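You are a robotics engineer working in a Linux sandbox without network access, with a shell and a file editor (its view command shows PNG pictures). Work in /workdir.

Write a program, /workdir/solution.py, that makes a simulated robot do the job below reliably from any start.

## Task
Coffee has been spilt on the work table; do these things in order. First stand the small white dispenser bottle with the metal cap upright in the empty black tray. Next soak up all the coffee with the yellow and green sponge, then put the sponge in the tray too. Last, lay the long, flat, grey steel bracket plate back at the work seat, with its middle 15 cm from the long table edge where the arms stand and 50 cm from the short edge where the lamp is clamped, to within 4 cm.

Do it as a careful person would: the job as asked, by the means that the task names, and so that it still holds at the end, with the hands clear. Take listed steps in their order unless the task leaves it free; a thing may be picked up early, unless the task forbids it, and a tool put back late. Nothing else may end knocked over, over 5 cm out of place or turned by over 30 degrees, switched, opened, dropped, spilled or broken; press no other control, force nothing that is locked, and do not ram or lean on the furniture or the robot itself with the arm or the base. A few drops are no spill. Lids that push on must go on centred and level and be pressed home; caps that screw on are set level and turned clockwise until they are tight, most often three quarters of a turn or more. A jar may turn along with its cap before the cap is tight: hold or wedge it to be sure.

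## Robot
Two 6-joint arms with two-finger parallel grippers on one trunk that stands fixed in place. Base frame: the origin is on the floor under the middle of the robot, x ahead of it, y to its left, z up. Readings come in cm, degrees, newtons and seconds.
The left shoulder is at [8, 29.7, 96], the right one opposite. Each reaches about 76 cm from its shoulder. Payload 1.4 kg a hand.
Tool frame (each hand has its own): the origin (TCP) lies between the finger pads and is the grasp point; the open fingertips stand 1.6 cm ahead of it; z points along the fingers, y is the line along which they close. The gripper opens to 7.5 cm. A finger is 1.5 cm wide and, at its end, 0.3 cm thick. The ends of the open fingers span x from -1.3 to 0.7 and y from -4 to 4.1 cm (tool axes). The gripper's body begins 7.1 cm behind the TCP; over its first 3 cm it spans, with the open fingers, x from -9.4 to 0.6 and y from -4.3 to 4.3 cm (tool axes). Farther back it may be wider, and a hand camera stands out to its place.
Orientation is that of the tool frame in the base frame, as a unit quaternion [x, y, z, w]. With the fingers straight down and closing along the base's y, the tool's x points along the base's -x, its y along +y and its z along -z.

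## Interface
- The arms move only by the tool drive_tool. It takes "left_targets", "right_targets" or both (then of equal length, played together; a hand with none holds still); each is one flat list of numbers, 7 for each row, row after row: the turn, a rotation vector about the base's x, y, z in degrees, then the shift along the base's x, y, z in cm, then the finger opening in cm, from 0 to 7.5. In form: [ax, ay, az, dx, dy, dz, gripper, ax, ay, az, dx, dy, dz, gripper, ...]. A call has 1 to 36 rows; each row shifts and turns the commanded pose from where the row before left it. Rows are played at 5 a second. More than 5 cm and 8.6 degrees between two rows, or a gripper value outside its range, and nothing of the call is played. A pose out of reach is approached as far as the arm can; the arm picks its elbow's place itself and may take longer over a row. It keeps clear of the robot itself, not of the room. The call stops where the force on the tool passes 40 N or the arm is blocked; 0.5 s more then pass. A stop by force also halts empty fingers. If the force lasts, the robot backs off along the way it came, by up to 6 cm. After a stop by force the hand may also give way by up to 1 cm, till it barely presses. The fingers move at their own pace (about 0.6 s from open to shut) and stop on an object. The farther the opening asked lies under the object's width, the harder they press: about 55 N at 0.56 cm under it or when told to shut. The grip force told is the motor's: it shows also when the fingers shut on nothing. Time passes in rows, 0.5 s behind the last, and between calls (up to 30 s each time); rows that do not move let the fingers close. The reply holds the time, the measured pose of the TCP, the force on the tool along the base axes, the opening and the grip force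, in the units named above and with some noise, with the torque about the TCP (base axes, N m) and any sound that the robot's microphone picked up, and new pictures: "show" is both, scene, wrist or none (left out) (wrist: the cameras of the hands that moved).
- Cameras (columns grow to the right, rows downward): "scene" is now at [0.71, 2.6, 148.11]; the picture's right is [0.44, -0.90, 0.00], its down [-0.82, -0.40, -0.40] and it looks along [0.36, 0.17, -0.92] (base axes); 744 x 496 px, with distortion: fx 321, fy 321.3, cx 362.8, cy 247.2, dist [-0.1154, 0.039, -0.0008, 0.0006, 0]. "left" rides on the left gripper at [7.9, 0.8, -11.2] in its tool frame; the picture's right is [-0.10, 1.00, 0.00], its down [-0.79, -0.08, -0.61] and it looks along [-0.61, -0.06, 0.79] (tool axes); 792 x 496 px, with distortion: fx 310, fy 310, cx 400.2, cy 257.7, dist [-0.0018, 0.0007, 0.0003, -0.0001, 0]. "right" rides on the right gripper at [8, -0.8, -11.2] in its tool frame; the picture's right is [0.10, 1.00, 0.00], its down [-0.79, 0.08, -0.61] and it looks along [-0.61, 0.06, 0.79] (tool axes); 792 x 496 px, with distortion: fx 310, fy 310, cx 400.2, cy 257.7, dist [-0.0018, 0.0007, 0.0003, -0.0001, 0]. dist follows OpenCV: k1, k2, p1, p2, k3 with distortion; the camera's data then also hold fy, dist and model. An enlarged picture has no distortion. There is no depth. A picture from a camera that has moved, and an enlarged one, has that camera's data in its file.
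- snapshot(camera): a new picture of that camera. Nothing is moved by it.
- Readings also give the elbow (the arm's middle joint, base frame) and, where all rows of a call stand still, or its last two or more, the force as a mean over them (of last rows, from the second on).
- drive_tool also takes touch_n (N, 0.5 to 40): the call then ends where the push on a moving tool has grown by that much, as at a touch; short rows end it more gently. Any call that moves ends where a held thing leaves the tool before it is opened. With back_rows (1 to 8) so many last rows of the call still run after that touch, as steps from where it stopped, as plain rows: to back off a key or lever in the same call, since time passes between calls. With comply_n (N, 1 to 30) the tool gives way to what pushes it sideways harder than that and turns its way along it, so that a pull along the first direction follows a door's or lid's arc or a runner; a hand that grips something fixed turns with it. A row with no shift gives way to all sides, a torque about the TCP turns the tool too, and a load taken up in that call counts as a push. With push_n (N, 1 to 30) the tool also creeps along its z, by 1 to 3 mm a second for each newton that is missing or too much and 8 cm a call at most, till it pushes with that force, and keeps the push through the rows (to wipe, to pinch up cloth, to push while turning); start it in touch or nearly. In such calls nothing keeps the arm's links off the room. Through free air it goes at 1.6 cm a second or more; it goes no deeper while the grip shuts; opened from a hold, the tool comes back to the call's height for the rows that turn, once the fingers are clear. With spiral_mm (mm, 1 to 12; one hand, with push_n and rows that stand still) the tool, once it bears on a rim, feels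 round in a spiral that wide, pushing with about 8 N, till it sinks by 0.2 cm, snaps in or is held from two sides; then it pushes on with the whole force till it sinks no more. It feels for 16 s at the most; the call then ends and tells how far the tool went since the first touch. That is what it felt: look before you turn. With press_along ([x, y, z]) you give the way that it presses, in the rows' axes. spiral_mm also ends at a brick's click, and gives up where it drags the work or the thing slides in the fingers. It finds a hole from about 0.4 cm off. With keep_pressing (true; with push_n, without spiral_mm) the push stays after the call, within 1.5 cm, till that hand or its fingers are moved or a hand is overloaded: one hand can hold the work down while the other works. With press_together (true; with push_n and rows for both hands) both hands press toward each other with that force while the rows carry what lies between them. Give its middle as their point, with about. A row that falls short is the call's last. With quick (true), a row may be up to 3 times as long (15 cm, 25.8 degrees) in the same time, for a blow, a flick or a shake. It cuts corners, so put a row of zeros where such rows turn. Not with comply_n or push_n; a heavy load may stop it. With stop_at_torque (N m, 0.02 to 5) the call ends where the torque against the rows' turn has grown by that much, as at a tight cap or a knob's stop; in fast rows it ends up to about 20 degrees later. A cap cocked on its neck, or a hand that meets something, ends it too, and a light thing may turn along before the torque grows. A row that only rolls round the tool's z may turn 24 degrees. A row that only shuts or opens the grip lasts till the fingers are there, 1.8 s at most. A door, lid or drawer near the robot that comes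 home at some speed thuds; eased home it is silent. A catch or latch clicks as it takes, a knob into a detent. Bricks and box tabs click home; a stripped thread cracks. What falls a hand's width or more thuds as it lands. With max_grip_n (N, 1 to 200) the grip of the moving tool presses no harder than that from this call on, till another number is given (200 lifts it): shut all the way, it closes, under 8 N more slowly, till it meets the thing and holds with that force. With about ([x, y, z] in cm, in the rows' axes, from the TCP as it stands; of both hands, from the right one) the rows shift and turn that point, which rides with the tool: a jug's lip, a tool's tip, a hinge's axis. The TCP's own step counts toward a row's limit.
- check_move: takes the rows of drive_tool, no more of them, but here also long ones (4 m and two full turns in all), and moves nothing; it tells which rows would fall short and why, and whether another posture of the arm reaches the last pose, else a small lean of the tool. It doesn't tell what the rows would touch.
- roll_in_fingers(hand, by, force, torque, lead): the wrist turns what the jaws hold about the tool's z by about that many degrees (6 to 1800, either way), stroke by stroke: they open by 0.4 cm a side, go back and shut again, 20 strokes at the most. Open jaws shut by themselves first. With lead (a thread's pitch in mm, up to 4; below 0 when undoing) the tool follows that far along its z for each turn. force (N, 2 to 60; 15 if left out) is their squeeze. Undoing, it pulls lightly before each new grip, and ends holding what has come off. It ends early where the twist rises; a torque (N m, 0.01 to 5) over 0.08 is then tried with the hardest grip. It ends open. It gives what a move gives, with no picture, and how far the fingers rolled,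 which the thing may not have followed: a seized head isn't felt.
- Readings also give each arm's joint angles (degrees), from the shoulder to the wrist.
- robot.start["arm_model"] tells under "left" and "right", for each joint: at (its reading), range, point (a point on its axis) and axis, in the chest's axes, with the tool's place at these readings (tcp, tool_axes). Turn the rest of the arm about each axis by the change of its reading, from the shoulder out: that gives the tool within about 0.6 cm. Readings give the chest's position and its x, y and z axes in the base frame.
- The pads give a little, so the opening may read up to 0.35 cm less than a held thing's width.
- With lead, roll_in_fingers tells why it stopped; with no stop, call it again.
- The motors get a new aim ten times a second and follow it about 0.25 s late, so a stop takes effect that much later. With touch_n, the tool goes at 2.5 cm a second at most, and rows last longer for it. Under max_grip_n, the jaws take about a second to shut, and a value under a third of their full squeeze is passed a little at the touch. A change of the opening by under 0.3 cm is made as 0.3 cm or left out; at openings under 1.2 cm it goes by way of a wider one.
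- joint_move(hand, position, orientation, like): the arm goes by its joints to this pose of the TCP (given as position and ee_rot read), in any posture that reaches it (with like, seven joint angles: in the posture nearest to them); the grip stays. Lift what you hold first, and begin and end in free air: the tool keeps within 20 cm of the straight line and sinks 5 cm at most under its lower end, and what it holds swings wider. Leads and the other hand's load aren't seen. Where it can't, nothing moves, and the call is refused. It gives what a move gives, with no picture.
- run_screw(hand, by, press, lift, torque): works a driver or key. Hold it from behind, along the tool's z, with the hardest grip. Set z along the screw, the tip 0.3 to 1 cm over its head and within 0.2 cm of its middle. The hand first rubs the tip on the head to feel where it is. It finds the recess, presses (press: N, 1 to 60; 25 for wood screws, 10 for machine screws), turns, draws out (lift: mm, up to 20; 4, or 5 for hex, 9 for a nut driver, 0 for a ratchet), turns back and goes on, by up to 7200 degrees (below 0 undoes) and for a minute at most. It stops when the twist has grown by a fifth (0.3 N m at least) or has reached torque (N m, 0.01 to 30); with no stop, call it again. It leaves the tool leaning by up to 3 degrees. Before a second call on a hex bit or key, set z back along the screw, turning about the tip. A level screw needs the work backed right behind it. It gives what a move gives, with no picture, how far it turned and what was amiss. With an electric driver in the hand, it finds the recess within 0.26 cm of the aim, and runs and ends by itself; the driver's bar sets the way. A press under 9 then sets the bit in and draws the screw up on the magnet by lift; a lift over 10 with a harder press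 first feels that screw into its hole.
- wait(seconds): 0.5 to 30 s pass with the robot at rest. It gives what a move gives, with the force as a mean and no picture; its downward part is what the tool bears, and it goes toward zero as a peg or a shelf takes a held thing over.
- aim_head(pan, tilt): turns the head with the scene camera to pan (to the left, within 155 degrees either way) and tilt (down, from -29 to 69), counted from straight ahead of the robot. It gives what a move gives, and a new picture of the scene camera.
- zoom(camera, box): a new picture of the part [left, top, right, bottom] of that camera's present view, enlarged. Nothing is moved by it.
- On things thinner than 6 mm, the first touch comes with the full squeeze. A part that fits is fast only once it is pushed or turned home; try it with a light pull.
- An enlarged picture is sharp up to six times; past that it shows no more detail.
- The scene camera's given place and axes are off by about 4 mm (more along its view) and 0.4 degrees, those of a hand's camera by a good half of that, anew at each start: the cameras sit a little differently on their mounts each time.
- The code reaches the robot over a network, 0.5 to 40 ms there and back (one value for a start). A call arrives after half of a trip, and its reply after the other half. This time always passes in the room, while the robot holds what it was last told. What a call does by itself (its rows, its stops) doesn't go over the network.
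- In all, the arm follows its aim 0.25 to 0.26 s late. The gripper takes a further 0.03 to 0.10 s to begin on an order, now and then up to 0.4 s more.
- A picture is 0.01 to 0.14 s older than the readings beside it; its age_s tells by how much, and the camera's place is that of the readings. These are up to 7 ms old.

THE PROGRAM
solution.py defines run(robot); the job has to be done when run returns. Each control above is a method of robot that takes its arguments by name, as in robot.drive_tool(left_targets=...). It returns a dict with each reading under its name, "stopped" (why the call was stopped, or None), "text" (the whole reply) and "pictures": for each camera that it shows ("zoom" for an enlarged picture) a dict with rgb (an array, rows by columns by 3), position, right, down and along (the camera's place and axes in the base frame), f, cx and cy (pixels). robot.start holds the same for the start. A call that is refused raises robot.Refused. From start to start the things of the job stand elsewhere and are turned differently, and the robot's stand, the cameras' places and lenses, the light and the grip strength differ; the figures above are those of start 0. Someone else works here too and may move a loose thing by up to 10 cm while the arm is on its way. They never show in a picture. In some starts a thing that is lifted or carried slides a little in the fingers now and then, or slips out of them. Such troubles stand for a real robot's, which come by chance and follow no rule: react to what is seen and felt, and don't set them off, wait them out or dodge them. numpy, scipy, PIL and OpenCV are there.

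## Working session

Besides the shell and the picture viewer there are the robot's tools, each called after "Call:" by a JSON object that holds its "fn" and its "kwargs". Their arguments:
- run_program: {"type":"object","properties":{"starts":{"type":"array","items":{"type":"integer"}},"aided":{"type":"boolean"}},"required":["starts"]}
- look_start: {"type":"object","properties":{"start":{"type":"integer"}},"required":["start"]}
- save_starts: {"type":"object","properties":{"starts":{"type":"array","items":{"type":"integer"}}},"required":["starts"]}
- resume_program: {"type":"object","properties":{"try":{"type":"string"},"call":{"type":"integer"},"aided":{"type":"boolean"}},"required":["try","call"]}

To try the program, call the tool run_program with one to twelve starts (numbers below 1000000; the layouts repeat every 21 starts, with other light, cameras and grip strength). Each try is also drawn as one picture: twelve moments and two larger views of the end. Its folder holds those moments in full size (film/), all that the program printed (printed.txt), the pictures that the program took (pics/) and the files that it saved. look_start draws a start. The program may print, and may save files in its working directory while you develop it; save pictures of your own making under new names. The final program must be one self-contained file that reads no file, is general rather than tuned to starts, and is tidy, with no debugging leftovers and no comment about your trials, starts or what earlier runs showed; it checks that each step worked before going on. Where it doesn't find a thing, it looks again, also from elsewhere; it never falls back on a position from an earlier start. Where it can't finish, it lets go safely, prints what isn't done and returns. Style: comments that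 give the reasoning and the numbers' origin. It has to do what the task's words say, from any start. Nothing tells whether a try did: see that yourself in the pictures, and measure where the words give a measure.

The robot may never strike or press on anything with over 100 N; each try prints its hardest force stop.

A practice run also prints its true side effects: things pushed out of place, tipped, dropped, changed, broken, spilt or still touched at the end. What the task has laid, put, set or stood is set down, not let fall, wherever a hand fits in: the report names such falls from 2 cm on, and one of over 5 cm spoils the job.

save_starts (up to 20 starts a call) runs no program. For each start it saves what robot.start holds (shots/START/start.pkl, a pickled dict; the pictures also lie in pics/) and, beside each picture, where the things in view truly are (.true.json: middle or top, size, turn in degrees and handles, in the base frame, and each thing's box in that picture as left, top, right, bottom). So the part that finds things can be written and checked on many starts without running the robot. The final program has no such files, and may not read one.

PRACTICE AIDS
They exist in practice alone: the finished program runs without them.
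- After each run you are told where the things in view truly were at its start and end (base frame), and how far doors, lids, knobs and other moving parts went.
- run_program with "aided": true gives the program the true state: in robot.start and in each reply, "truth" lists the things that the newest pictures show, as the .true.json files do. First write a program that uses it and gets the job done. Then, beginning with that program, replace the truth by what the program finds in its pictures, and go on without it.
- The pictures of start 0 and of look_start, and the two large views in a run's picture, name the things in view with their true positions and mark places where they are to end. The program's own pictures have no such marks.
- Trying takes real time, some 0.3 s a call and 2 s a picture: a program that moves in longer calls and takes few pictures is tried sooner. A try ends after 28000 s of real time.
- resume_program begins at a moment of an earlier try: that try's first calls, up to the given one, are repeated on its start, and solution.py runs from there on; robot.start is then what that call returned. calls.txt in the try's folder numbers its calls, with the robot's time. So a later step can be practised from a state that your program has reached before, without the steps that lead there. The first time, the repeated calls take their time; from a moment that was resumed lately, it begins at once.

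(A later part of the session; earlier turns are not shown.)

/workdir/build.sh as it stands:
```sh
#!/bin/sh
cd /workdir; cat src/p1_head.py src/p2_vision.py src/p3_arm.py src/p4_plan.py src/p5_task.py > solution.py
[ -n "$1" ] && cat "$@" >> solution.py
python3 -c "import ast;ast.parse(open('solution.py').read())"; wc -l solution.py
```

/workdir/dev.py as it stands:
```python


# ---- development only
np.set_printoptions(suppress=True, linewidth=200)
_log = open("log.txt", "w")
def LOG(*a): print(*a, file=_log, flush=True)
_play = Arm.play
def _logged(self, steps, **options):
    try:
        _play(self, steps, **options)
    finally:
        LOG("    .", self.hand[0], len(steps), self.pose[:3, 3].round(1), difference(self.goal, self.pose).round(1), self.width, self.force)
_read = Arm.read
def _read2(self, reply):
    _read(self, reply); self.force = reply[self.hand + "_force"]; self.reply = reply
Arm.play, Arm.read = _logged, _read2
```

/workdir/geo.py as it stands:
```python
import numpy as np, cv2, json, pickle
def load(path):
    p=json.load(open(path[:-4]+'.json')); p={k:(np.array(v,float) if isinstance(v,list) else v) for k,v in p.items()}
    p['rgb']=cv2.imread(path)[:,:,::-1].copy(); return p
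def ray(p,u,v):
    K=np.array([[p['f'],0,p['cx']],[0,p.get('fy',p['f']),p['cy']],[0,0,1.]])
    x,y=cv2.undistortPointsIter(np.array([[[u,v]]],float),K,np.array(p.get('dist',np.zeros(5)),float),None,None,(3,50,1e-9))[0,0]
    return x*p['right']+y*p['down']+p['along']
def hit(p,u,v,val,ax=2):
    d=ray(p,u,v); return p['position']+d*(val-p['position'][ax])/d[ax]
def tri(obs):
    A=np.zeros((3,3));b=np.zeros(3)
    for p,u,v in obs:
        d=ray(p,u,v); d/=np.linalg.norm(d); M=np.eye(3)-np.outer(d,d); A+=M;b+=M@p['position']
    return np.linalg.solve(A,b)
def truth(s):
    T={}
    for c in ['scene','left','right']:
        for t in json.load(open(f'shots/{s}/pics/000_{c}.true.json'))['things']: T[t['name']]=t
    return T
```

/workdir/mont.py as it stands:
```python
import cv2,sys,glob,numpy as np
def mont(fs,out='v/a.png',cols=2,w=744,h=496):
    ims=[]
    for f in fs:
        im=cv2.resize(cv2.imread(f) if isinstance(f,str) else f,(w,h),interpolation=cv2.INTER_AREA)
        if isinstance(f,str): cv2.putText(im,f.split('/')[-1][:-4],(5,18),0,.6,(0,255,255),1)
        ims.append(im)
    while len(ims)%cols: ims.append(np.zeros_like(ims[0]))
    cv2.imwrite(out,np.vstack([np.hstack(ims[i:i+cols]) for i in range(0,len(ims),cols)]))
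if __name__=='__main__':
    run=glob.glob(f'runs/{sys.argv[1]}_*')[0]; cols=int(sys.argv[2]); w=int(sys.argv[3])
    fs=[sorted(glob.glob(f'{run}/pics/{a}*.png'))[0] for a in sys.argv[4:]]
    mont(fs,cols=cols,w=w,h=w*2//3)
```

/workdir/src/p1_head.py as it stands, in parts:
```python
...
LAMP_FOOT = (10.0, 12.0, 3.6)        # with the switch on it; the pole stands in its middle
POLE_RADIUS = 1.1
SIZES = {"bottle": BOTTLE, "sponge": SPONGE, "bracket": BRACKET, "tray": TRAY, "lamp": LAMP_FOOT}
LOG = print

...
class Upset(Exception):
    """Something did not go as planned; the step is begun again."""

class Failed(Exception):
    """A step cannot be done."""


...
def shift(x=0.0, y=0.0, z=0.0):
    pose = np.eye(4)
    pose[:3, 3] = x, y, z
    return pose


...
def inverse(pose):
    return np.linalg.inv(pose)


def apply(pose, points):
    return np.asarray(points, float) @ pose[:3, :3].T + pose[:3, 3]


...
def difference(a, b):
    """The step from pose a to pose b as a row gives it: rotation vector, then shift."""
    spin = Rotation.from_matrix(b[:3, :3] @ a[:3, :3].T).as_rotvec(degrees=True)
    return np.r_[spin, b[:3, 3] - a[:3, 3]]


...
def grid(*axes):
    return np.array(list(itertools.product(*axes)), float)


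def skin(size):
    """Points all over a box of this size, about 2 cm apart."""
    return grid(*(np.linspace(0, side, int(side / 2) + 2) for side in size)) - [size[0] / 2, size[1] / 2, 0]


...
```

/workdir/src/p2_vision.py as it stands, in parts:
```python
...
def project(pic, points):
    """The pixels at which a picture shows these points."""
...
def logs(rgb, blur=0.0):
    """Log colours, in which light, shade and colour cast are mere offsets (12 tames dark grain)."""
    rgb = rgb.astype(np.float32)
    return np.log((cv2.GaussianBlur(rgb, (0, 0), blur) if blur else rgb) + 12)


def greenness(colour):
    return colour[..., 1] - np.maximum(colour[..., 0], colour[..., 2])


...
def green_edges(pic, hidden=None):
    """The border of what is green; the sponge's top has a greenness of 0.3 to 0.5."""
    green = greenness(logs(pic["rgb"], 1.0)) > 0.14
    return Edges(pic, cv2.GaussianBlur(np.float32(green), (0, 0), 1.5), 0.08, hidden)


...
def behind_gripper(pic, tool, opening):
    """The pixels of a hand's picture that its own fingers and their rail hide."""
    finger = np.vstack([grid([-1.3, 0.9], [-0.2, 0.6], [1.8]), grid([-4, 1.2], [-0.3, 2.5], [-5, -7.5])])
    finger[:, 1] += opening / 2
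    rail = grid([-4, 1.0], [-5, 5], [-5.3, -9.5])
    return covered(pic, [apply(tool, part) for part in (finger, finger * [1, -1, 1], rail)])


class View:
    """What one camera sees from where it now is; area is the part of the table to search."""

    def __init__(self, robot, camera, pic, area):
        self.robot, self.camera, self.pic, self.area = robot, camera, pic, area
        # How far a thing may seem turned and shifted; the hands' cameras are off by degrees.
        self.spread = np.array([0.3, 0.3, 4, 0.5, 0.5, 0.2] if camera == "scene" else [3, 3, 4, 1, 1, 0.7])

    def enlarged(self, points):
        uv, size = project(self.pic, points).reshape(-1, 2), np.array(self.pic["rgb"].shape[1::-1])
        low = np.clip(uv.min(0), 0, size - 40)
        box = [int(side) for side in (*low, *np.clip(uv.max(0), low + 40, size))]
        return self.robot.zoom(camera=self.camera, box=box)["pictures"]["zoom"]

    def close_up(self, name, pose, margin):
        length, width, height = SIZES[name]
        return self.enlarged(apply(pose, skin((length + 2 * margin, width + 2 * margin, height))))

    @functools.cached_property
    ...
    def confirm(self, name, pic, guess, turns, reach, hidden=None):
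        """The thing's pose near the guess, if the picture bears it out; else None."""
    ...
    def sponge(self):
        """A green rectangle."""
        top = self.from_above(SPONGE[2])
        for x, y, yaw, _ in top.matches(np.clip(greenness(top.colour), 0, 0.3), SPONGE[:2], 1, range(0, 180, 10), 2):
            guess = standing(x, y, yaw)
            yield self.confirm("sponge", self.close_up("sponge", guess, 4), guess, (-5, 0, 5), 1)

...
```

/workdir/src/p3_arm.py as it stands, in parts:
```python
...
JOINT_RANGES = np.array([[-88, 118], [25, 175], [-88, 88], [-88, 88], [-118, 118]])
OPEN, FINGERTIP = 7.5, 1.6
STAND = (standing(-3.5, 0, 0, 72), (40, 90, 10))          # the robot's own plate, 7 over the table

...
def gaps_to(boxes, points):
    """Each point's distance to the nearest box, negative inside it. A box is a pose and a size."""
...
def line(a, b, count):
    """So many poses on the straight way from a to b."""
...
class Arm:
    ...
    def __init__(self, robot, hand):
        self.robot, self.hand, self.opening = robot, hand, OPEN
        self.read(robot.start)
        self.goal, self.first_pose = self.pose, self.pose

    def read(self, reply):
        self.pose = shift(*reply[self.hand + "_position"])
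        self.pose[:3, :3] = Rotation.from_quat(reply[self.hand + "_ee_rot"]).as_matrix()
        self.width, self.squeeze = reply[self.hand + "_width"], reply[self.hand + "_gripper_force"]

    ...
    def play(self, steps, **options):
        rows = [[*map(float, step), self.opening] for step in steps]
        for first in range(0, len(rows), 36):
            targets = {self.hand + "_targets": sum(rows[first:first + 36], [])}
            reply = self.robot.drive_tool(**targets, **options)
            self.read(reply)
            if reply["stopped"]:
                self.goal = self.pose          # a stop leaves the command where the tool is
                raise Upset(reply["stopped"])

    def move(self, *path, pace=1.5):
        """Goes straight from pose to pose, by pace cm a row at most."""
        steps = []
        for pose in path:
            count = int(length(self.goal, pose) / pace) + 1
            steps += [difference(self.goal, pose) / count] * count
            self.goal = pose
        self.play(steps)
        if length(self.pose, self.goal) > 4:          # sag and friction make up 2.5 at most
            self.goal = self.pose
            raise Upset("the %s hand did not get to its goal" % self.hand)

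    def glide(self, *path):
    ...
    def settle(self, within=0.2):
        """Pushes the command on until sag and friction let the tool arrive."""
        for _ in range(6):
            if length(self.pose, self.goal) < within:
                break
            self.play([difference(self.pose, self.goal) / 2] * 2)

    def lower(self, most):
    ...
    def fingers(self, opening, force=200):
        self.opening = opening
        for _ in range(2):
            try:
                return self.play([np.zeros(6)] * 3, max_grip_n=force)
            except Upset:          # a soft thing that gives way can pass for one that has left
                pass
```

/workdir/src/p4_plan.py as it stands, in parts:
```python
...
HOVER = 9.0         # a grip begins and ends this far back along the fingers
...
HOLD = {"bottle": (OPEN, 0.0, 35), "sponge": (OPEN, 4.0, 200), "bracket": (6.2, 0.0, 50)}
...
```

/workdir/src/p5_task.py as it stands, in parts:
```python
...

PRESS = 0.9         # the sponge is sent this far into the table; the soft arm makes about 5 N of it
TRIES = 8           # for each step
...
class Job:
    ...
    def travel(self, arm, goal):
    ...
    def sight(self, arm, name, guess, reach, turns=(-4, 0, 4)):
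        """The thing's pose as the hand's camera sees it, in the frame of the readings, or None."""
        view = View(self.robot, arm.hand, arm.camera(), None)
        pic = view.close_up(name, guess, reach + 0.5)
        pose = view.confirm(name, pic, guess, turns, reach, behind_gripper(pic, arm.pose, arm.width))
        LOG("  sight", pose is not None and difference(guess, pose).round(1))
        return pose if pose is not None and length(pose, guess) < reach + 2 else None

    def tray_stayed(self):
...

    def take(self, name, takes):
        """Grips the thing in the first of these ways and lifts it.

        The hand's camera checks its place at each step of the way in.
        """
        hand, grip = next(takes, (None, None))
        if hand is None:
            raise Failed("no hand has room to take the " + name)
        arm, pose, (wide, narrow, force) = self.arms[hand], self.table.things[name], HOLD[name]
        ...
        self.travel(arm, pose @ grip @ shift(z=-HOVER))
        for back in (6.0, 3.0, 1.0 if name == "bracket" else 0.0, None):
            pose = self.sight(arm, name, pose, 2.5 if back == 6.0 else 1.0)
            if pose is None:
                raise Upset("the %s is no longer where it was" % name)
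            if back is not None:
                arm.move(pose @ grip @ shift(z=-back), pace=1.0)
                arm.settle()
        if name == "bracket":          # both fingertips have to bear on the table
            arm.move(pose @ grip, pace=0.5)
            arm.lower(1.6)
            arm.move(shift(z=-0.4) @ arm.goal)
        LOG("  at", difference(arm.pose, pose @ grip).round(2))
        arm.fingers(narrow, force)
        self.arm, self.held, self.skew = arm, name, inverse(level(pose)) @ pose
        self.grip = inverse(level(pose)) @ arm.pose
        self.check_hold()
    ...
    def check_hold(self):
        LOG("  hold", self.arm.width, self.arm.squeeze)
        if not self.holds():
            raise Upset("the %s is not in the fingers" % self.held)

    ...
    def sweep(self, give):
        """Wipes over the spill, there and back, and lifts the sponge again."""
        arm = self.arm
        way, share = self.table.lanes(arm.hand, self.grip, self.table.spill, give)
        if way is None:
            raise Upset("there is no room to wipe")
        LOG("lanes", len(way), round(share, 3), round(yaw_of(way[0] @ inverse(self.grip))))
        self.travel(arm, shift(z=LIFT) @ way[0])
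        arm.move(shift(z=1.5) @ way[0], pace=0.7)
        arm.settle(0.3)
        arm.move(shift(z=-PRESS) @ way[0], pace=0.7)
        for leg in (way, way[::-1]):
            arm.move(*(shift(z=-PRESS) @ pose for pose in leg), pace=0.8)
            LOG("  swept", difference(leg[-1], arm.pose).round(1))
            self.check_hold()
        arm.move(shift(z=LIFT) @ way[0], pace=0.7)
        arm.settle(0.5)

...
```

View /workdir/v/a.png

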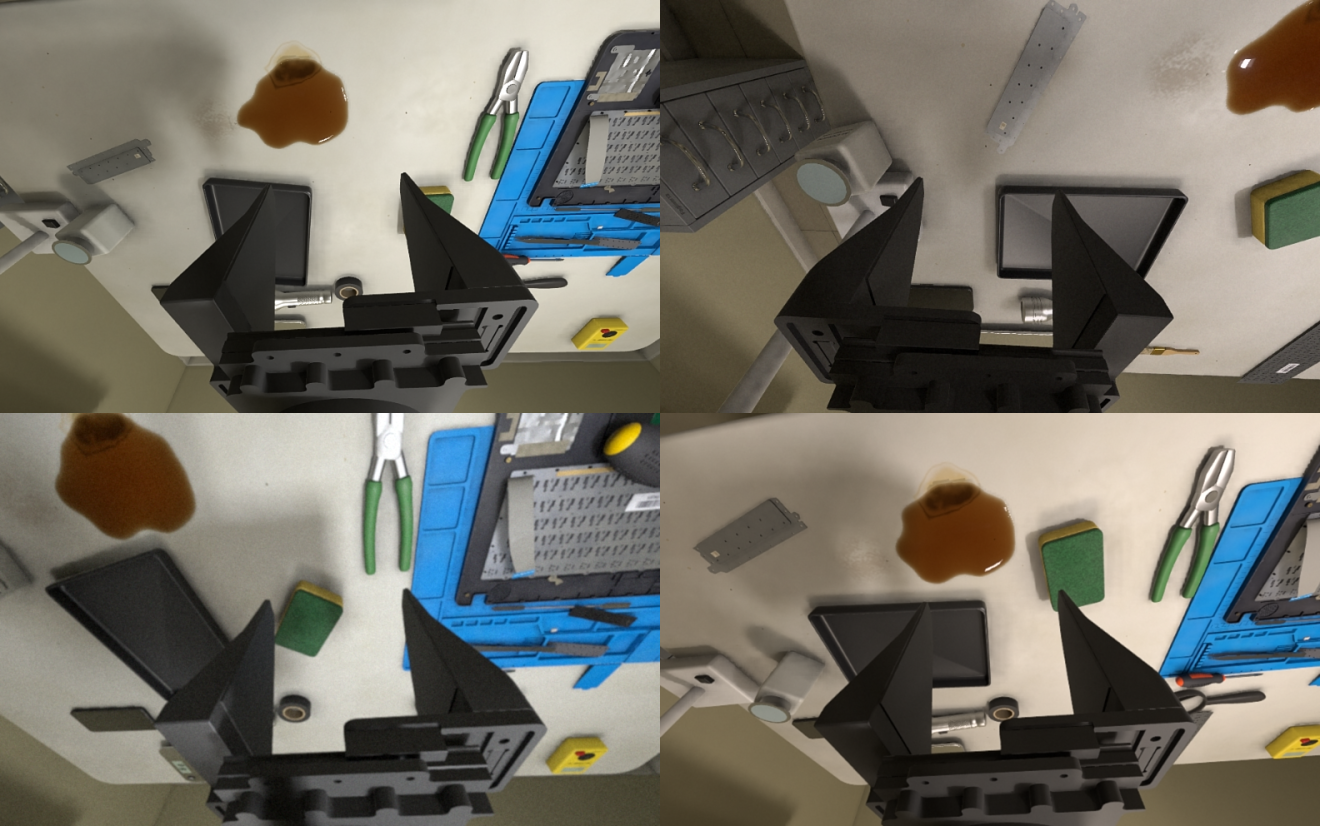

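```bash
cd /workdir && cat > t_tip.py <<'E'
import pickle,numpy as np,cv2
exec(open('src/p1_head.py').read()+open('src/p2_vision.py').read())
from geo import ray
res=[]
for s in range(40):
    st=pickle.load(open(f'shots/{s}/start.pkl','rb'))
    for h in ('left','right'):
        pic=dict(st['pictures'][h]); T=shift(*st[h+'_position']); T[:3,:3]=Rotation.from_quat(st[h+'_ee_rot']).as_matrix()
        L=logs(pic['rgb'],0.7).mean(-1); w=st[h+'_width']
        out=[]
        for side in (-1,1):
            ys=np.arange(-1,1.001,0.02); row=[]
            for t in ((0.1,0.25),(0.25,0.4)):
                ts=np.linspace(*t,12)
                P=np.array([-1.3,0,1.6])+ts[:,None]*np.array([-2.7,0,-6.6])
                pts=P[:,None,:]+np.c_[0*ys,side*w/2+ys,0*ys][None]
                uv=project(pic,apply(T,pts))
                v=ndimage.map_coordinates(L,[uv[...,1],uv[...,0]],order=1).mean(0)
                g=-side*np.gradient(v); g=ndimage.gaussian_filter1d(g,2); row+= [ys[g.argmax()],g.max()]
            out+=row
        res.append((s,h=='left',*out))
R=np.array(res); np.set_printoptions(suppress=True,linewidth=150)
ok=(R[:,3]>0.04)&(R[:,7]>0.04)
print(ok.sum())
for l in (0,1):
    r=R[ok&(R[:,1]==l)]
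    m=(r[:,2]+r[:,6])/2; d=(r[:,6]-r[:,2]); print(l,'mid',m.mean().round(3),m.std().round(3),'gap',d.mean().round(3),d.std().round(3), 'slope',(r[:,4]-r[:,2]).mean().round(3),(r[:,8]-r[:,6]).mean().round(3)); print(np.sort(m).round(2))
print(R[R[:,0]==18].round(2))
E
python3 t_tip.py
```

```text
51
0 mid -0.094 0.207 gap 0.027 0.319 slope 0.042 0.023
[-0.55 -0.44 -0.42 -0.39 -0.37 -0.37 -0.36 -0.28 -0.27 -0.27 -0.26 -0.25 -0.24 -0.14 -0.14 -0.12 -0.12 -0.11 -0.1  -0.07 -0.04 -0.02 -0.02  0.01
  0.02  0.02  0.03  0.04  0.04  0.08  0.1   0.11  0.11  0.11  0.15  0.15  0.23  0.24  0.25]
1 mid 0.038 0.236 gap -0.117 0.445 slope -0.138 -0.032
[-0.27 -0.23 -0.18 -0.17 -0.05 -0.04  0.06  0.11  0.15  0.15  0.45  0.48]
[[18.    1.    0.06  0.05  0.12  0.1   0.24  0.14  0.18  0.1 ]
 [18.    0.   -0.12  0.08 -0.06  0.09 -0.6   0.13  0.2   0.14]]
```

```bash
cd /workdir && grep -n "" runs/011_start18/log.txt | awk '/take sponge/{c++} c==1' | head -32 | cut -c1-150; ls runs/011_start18/pics | sed -n '12,34p' | grep png | tr '\n' ' '
```

```text
84:take sponge left 20
85:    . l 11 [47.2 37.9 86.8] [ 0.6 -1.4  0.4  0.3  0.1  0.9] 7.48 [-7.5, -1.4, 0.2]
86:  fit sponge left 0.95
87:  sight [ 0.1 -0.9 -1.5  0.3  0.7 -0. ]
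88:    . l 4 [48.2 38.  84. ] [ 0.6 -1.2  0.5  0.3 -0.   1. ] 7.48 [-2.1, -0.8, 1.6]
89:    . l 2 [48.1 37.9 83. ] [ 0.1 -0.4 -0.3  0.2 -0.1 -0. ] 7.48 [-3.9, -1.1, 1.2]
90:    . l 2 [47.9 38.  82.9] [ 0.1  0.2 -0.1 -0.  -0.  -0.1] 7.48 [-4.7, -0.2, 0.4]
91:  fit sponge left 0.96
92:  sight [ 0.1 -0.3  0.3 -0.1  0.1  0. ]
93:    . l 3 [48.8 37.8 80.3] [-0.1  0.2 -0.6  0.   0.1  0.1] 7.48 [-3.5, -0.5, 1.2]
94:    . l 2 [48.7 37.7 80. ] [-0.2 -0.   0.1 -0.   0.  -0.2] 7.48 [0.9, 1.6, 0.7]
95:    . l 2 [48.7 37.7 80. ] [-0.2 -0.   0.1 -0.   0.  -0.2] 7.48 [0.2, 0.5, 0.6]
96:    . l 2 [48.6 37.5 80. ] [-0.   0.5  0.  -0.2 -0.1 -0.2] 7.48 [-3.2, 0.1, -1.4]
97:    . l 2 [48.7 37.6 80.2] [ 0.2  0.2 -0.  -0.  -0.  -0. ] 7.48 [1.3, 0.5, -0.2]
98:  fit sponge left 0.96
99:  sight [ 0.2 -0.2 -0.2 -0.  -0.2  0.1]
100:    . l 3 [49.6 36.7 78.4] [-0.2  0.  -0.2 -0.1 -0.2  0.9] 7.48 [-1.1, 0.3, 2.2]
101:    . l 2 [49.9 36.9 77.2] [-0.1 -0.5  0.   0.3 -0.  -0.3] 7.48 [-2.2, 0.3, 1.6]
102:    . l 2 [49.8 36.9 77.2] [-0.1 -0.2  0.   0.2  0.  -0.3] 7.48 [0.6, 0.1, -0.6]
103:    . l 2 [49.6 37.  77.1] [ 0.6  0.2  0.1 -0.1  0.1 -0.4] 7.48 [2.9, 1.1, -0.7]
104:    . l 2 [49.  36.9 77.1] [ 0.1  1.4  0.2 -0.6  0.  -0.4] 7.48 [3.7, 1.2, -3.1]
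105:    . l 2 [49.4 36.9 77.3] [ 0.1  0.5 -0.1 -0.2  0.  -0.2] 7.48 [2.3, 0.8, -2.2]
106:    . l 2 [49.8 37.  77.6] [-0.  -0.4 -0.1  0.2  0.1  0.1] 7.48 [0.8, 0.1, -2.6]
107:  fit sponge left 0.07
108:  sight False
109:UPSET the sponge is no longer where it was
110:    . l 4 [49.5 37.5 80.8] [ 0.2 -0.9  0.1  0.6 -0.   0.4] 7.48 [3.6, -0.9, -1.0]
111:    . l 11 [35.3 60.5 96. ] [ 1.7 -0.9 -0.5  0.6 -0.2  1. ] 7.48 [-5.9, -7.2, -2.0]
112:  fit tray scene 0.81
113:found tray [52.1 15.  74.5] 12
114:  fit bottle scene 0.92
115:found bottle [57.3 18.4 75.4] 13
007_zoom.png 008_zoom.png 009_zoom.png 010_zoom.png 011_zoom.png 014_zoom.png 017_zoom.png 020_zoom.png 025_zoom.png 030_zoom.png 041_zoom.png 042_zoom.png 
```

```bash
cd /workdir && ls runs/011_start18/pics | grep png | sed -n '24,44p' | tr '\n' ' '; awk '$1>=60 && $1<=90 {printf "%s:%s ",$1,$4}' runs/011_start18/calls.txt
```

```text
065_zoom.png 066_zoom.png 069_zoom.png 073_zoom.png 080_zoom.png 089_zoom.png 093_zoom.png 094_zoom.png 095_zoom.png 096_zoom.png 099_zoom.png 102_zoom.png 110_zoom.png 119_zoom.png 123_zoom.png 124_zoom.png 125_zoom.png 126_zoom.png 127_zoom.png 128_scene.png 129_zoom.png 60:zoom 61:drive_tool 62:drive_tool 63:drive_tool 64:zoom 65:drive_tool 66:drive_tool 67:drive_tool 68:drive_tool 69:drive_tool 70:zoom 71:drive_tool 72:drive_tool 73:drive_tool 74:drive_tool 75:drive_tool 76:drive_tool 77:drive_tool 78:zoom 79:drive_tool 80:drive_tool 81:zoom 82:zoom 83:zoom 84:zoom 85:drive_tool 86:zoom 87:drive_tool 88:drive_tool 89:zoom 90:drive_tool 
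```

```bash
cd /workdir && cp -r runs/011_start18 runs/911_start18 && python3 mont.py 911 2 600 069 073 080 089; rm -r runs/911_start18
```

```text
(no output)
```

View /workdir/v/a.png

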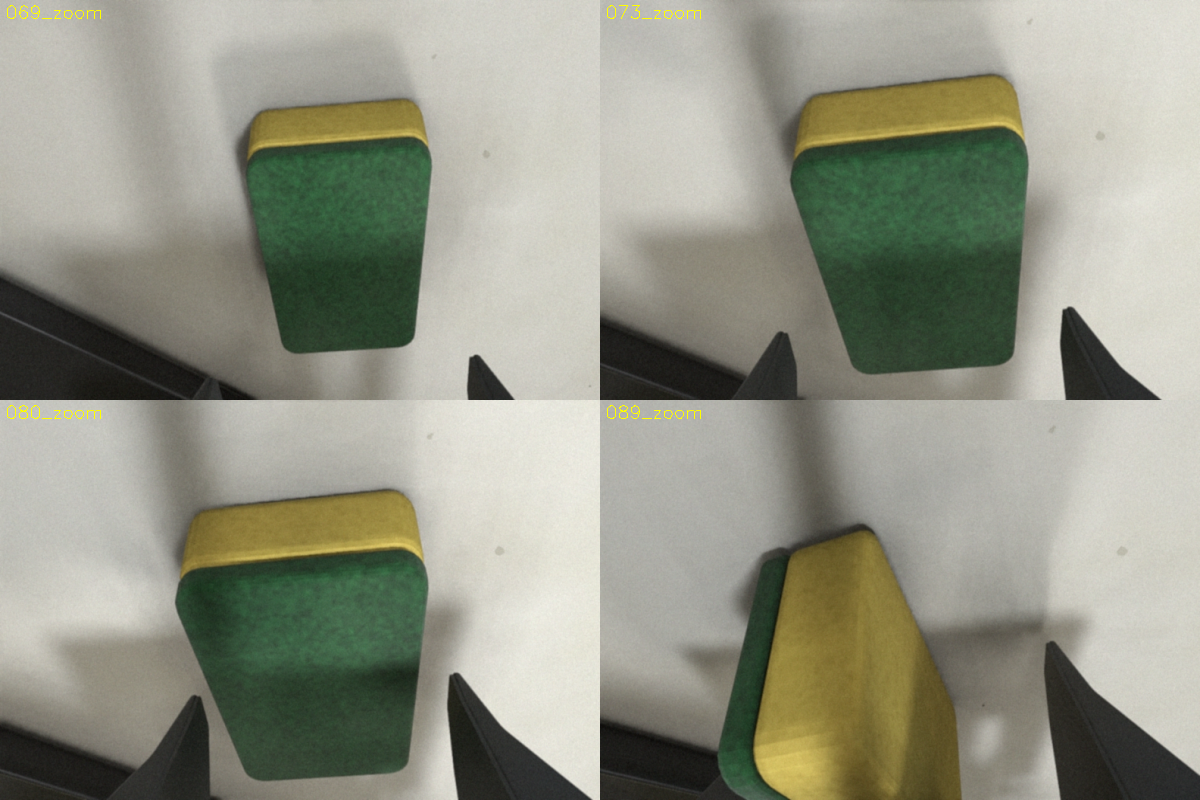

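```bash
cd /workdir && cat > t_tip.py <<'E'
import pickle,numpy as np,cv2
exec(open('src/p1_head.py').read()+open('src/p2_vision.py').read())
xs=np.arange(2.5,-4,-0.025); ys=np.arange(-6,6,0.025)
acc={'left':[],'right':[]}; cams={'left':[],'right':[]}
for s in range(40):
    st=pickle.load(open(f'shots/{s}/start.pkl','rb'))
    for h in ('left','right'):
        pic=dict(st['pictures'][h]); T=shift(*st[h+'_position']); T[:3,:3]=Rotation.from_quat(st[h+'_ee_rot']).as_matrix()
        cams[h].append(apply(inverse(T),pic['position']))
        uv=project(pic,apply(T,grid(xs,ys,[1.6]))).reshape(len(xs),len(ys),2).astype(np.float32)
        acc[h].append(cv2.remap(pic['rgb'],uv[...,0],uv[...,1],cv2.INTER_LINEAR))
ims=[]
for h in acc:
    print(h,np.mean(cams[h],0).round(2),np.std(cams[h],0).round(2))
    im=np.median(acc[h],0).astype(np.uint8)[...,::-1].copy()
    for im in (im,acc[h][18][...,::-1].copy()):
        for y in (-3.75,3.75): cv2.line(im,(int((y+6)/.025),0),(int((y+6)/.025),300),(0,0,255),1)
        for x in (1,0,-1,-2,-3): cv2.line(im,(0,int((2.5-x)/.025)),(20,int((2.5-x)/.025)),(0,255,0) if x else (255,0,0),1)
        ims.append(im)
cv2.imwrite('v/a.png',np.vstack([np.hstack(ims[:2]),np.hstack(ims[2:])]))
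E
python3 t_tip.py
```

```text
left [  7.94   0.78 -11.15] [0.02 0.02 0.02]
right [  7.94  -0.77 -11.25] [0.07 0.08 0.02]
```

View /workdir/v/a.png

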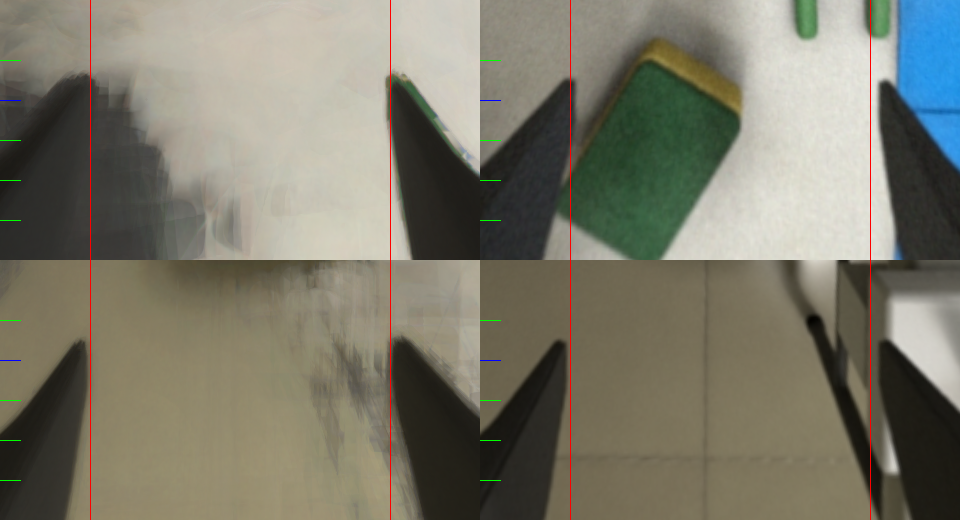

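```bash
cd /workdir && cat > t_green.py <<'E'
import numpy as np,cv2,glob
exec(open('src/p1_head.py').read()+open('src/p2_vision.py').read())
from mont import mont
ims=[]
for f in ('runs/011_start4/pics/073_zoom.png','runs/011_start4/pics/078_zoom.png','runs/011_start4/pics/175_zoom.png','runs/011_start4/pics/267_zoom.png'):
    rgb=cv2.imread(f)[...,::-1].astype(np.float32)
    light=rgb.sum(-1); white=np.median(rgb[light>np.percentile(light,70)],axis=0); print(white)
    g0=greenness(logs(rgb,1.0))
    g1=greenness(logs(rgb*(white.mean()/white),1.0))
    c=logs(rgb*(white.mean()/white),1.0); 
    ims+= [np.uint8(rgb[...,::-1]), *(cv2.applyColorMap(np.uint8(np.clip(g/0.4,0,1)*255),cv2.COLORMAP_JET) for g in (g0,g1))]
mont(ims,cols=3,w=360,h=240)
E
python3 t_green.py
```

```text
[189. 176. 160.]
[211. 198. 181.]
[209. 195. 178.]
[197. 183. 166.]
```

View /workdir/v/a.png

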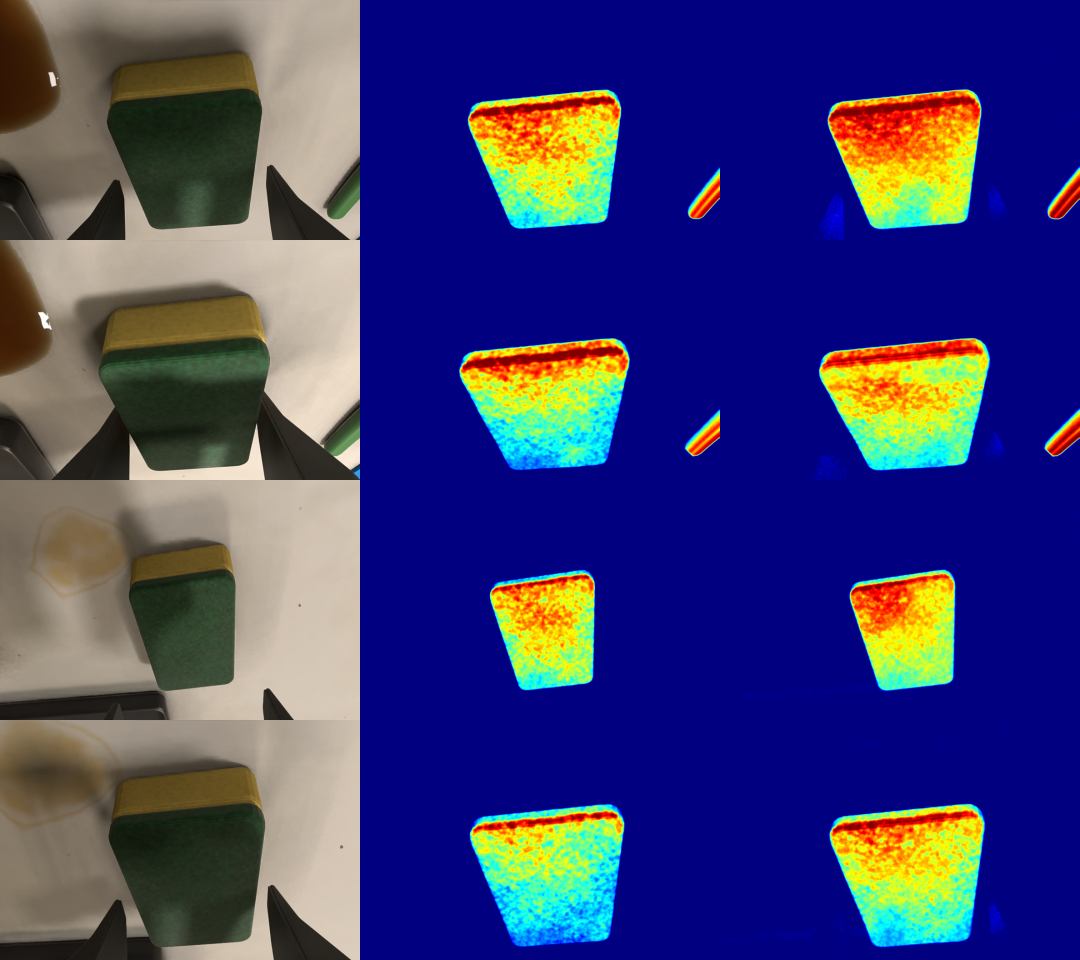

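```bash
cd /workdir && python3 - <<'E'
import re
def sub(f,a,b):
    s=open(f).read(); assert s.count(a)==1,(f,a,s.count(a)); open(f,'w').write(s.replace(a,b))
f='src/p2_vision.py'
sub(f,'''    """The border of what is green; the sponge's top has a greenness of 0.3 to 0.5."""
    green = greenness(logs(pic["rgb"], 1.0)) > 0.14
''','''    """The border of what is green. Without the colour cast, the sponge's top has 0.13 even in shade."""
    rgb = pic["rgb"].astype(np.float32)
    grey = rgb[(rgb.max(-1) < 1.4 * rgb.min(-1)) & (rgb.max(-1) < 250)]
    cast = grey.mean(0) / grey.mean() if len(grey) else 1.0
    green = greenness(logs(rgb / cast, 1.0)) > 0.09
''')
sub(f,'''class View:
''','''def fingertip_offset(pic, tool, opening):
    """How far along the tool's y the picture shows the fingertips beside their true place, or None."""
    light, offsets, found = logs(pic["rgb"], 1.0).mean(-1), np.arange(-0.8, 0.8, 0.02), []
    for side in (-1, 1):
        uv = project(pic, apply(tool, grid(np.linspace(-0.7, 0.1, 9), side * opening / 2 + offsets, [FINGERTIP])))
        across = ndimage.map_coordinates(light, uv.T[::-1], order=1, mode="nearest").reshape(9, -1).mean(0)
        fall = -side * ndimage.gaussian_filter1d(across, 2, order=1)
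        if fall.max() > 0.05:          # a black finger against the table gives about 0.15
            found.append(offsets[fall.argmax()])
    return np.mean(found) if len(found) == 2 and np.ptp(found) < 0.35 else None


class View:
''')
sub(f,'''    def close_up(self, name, pose, margin):
        length, width, height = SIZES[name]
        return self.enlarged(apply(pose, skin((length + 2 * margin, width + 2 * margin, height))))
''','''    def close_up(self, name, pose, margin, *more):
        length, width, height = SIZES[name]
        return self.enlarged(np.vstack([apply(pose, skin((length + 2 * margin, width + 2 * margin, height))), *more]))
''')
sub('src/p1_head.py','''POLE_RADIUS = 1.1
''','''POLE_RADIUS = 1.1
OPEN, FINGERTIP = 7.5, 1.6           # the widest opening, and how far the tips stand ahead of the TCP
''')
sub('src/p1_head.py','''class Failed(''','''class Loosened(Upset):
    """The robot has stopped because it felt the held thing leave."""


class Failed(''')
f='src/p3_arm.py'
sub(f,"OPEN, FINGERTIP = 7.5, 1.6\n","")
sub(f,'''        self.goal, self.first_pose = self.pose, self.pose
''','''        self.goal, self.first_pose = self.pose, self.pose
        self.offsets = []          # how far its camera has shown the fingertips beside their place
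''')
sub(f,'''                raise Upset(reply["stopped"])

    def move(self, *path, pace=1.5):
        """Goes straight from pose to pose, by pace cm a row at most."""
        steps = []
        for pose in path:
            count = int(length(self.goal, pose) / pace) + 1
            steps += [difference(self.goal, pose) / count] * count
            self.goal = pose
        self.play(steps)
        if length(self.pose, self.goal) > 4:          # sag and friction make up 2.5 at most
            self.goal = self.pose
            raise Upset("the %s hand did not get to its goal" % self.hand)
''','''                raise (Loosened if "left the tool" in reply["stopped"] else Upset)(reply["stopped"])

    def move(self, *path, pace=1.5, **options):
        """Goes straight from pose to pose, by pace cm a row at most."""
        width = self.width
        for _ in range(4):
            steps = []
            for pose in path:
                count = int(length(self.goal, pose) / pace) + 1
                steps += [difference(self.goal, pose) / count] * count
                self.goal = pose
            try:
                self.play(steps, **options)
                break
            except Loosened:          # a soft thing that gives way can pass for one that has left
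                if self.squeeze < 3 or self.width < width - 0.5:
                    raise
        if length(self.pose, path[-1]) > 4:          # sag and friction make up 2.5 at most
            self.goal = self.pose
            raise Upset("the %s hand did not get to its goal" % self.hand)
''')
sub(f,'''            self.play([difference(self.pose, self.goal) / 2] * 2)
''','''            goal, self.goal = self.goal, self.pose
            self.move(goal, pace=0.7)
''')
sub(f,'''            except Upset:          # a soft thing that gives way can pass for one that has left
                pass''','''            except Loosened:          # whether it is so shows in the opening and the squeeze
                pass''')
f='src/p5_task.py'
sub(f,"PRESS = 0.9         # the sponge is sent this far into the table; the soft arm makes about 5 N of it",
      "PRESS = 2.0         # N on the sponge. The joints' friction adds to it, and it drags as hard as it is pressed")
sub(f,'''        pic = view.close_up(name, guess, reach + 0.5)
        pose = view.confirm(name, pic, guess, turns, reach, behind_gripper(pic, arm.pose, arm.width))
        LOG("  sight", pose is not None and difference(guess, pose).round(1))
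        return pose if pose is not None and length(pose, guess) < reach + 2 else None
''','''        pic = view.close_up(name, guess, reach + 0.5, apply(arm.pose, grid([-1, 1], [-5, 5], [FINGERTIP])))
        # The camera sits some millimetres off on its mount; the open fingertips show by how much.
        offset = fingertip_offset(pic, arm.pose, arm.width) if arm is not self.arm else None
        if offset is not None:
            arm.offsets.append(offset)
        pic["position"] = pic["position"] - np.median(arm.offsets or 0) * arm.pose[:3, 1]
        pose = view.confirm(name, pic, guess, turns, reach, behind_gripper(pic, arm.pose, arm.width))
        LOG("  sight", offset and round(offset, 2), pose is not None and difference(guess, pose).round(1))
        return pose if pose is not None and length(pose, guess) < reach + 2 else None
''')
s=open(f).read()
a=s.index("    def take(self"); b=s.index('        if name == "bracket":          # both fingertips')
s=s[:a]+'''    def close_in(self, arm, name, grip):
        """Brings the open fingers round the thing, checking its place at each step. Returns its pose."""
        def go(pose, back, reach=1.0):
            """The thing's pose as seen from so far back, and how far it lies off the fingers' middle."""
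            arm.move(pose @ grip @ shift(z=-back), pace=1.0)
            arm.settle()
            pose = self.sight(arm, name, pose, reach)
            if pose is None:
                raise Upset("the %s is no longer where it was" % name)
            LOG("  off", back, apply(inverse(arm.pose), (pose @ grip)[:3, 3])[1].round(2))
            return pose, abs(apply(inverse(arm.pose), (pose @ grip)[:3, 3])[1])

        play = (arm.opening - SIZES[name][1]) / 2
        clear = next((back for back in np.arange(0, HOVER, 0.1) if gaps_to(
            [(np.eye(4), SIZES[name])], apply(grip, [[0.7, 0, FINGERTIP - back]]))[0] > 0.8), HOVER)
        pose, _ = go(self.table.things[name], HOVER, 2.5)
        if clear < 5:
            pose, _ = go(pose, clear + 3)
        for _ in range(6):          # centre the fingers while their tips are still clear of it
            pose, off = go(pose, clear)
            if off < play / 4:
                break
        if name != "bracket":
            pose, off = go(pose, clear - 1.4)
            if off > play:
                raise Upset("a fingertip would land on the " + name)
            pose, _ = go(pose, 0.0)
        return pose

    def take(self, name, takes):
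        """Grips the thing in the first of these ways and lifts it."""
        hand, grip = next(takes, (None, None))
        if hand is None:
            raise Failed("no hand has room to take the " + name)
        arm, (wide, narrow, force) = self.arms[hand], HOLD[name]
        arm.opening = wide
        LOG("take", name, arm.hand, round(np.degrees(np.arccos(-grip[2, 2]))))
        self.travel(arm, self.table.things[name] @ grip @ shift(z=-HOVER))
        pose = self.close_in(arm, name, grip)
'''+s[b:]
open(f,'w').write(s)
sub(f,'''        arm.move(shift(z=-PRESS) @ way[0], pace=0.7)
        for leg in (way, way[::-1]):
            arm.move(*(shift(z=-PRESS) @ pose for pose in leg), pace=0.8)
            LOG("  swept", difference(leg[-1], arm.pose).round(1))
            self.check_hold()
''','''        arm.move(way[0], pace=0.7)
        way = way + way[::-1]
        for first in range(0, len(way), 5):
            arm.move(*way[first:first + 5], pace=0.8, push_n=PRESS, press_along=[0, 0, -1])
            LOG("  swept", arm.reply["text"][-330:] if first < 10 else "")
            self.check_hold()
''')
s=open('dev.py').read()
s=s.replace('''self.width, self.force)
''','''self.width, self.force)
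        if "short" in self.reply["text"]: LOG("SHORT", self.reply["text"][:400])
''')
open('dev.py','w').write(s)
E
./build.sh dev.py
```

```text
1281 solution.py
```

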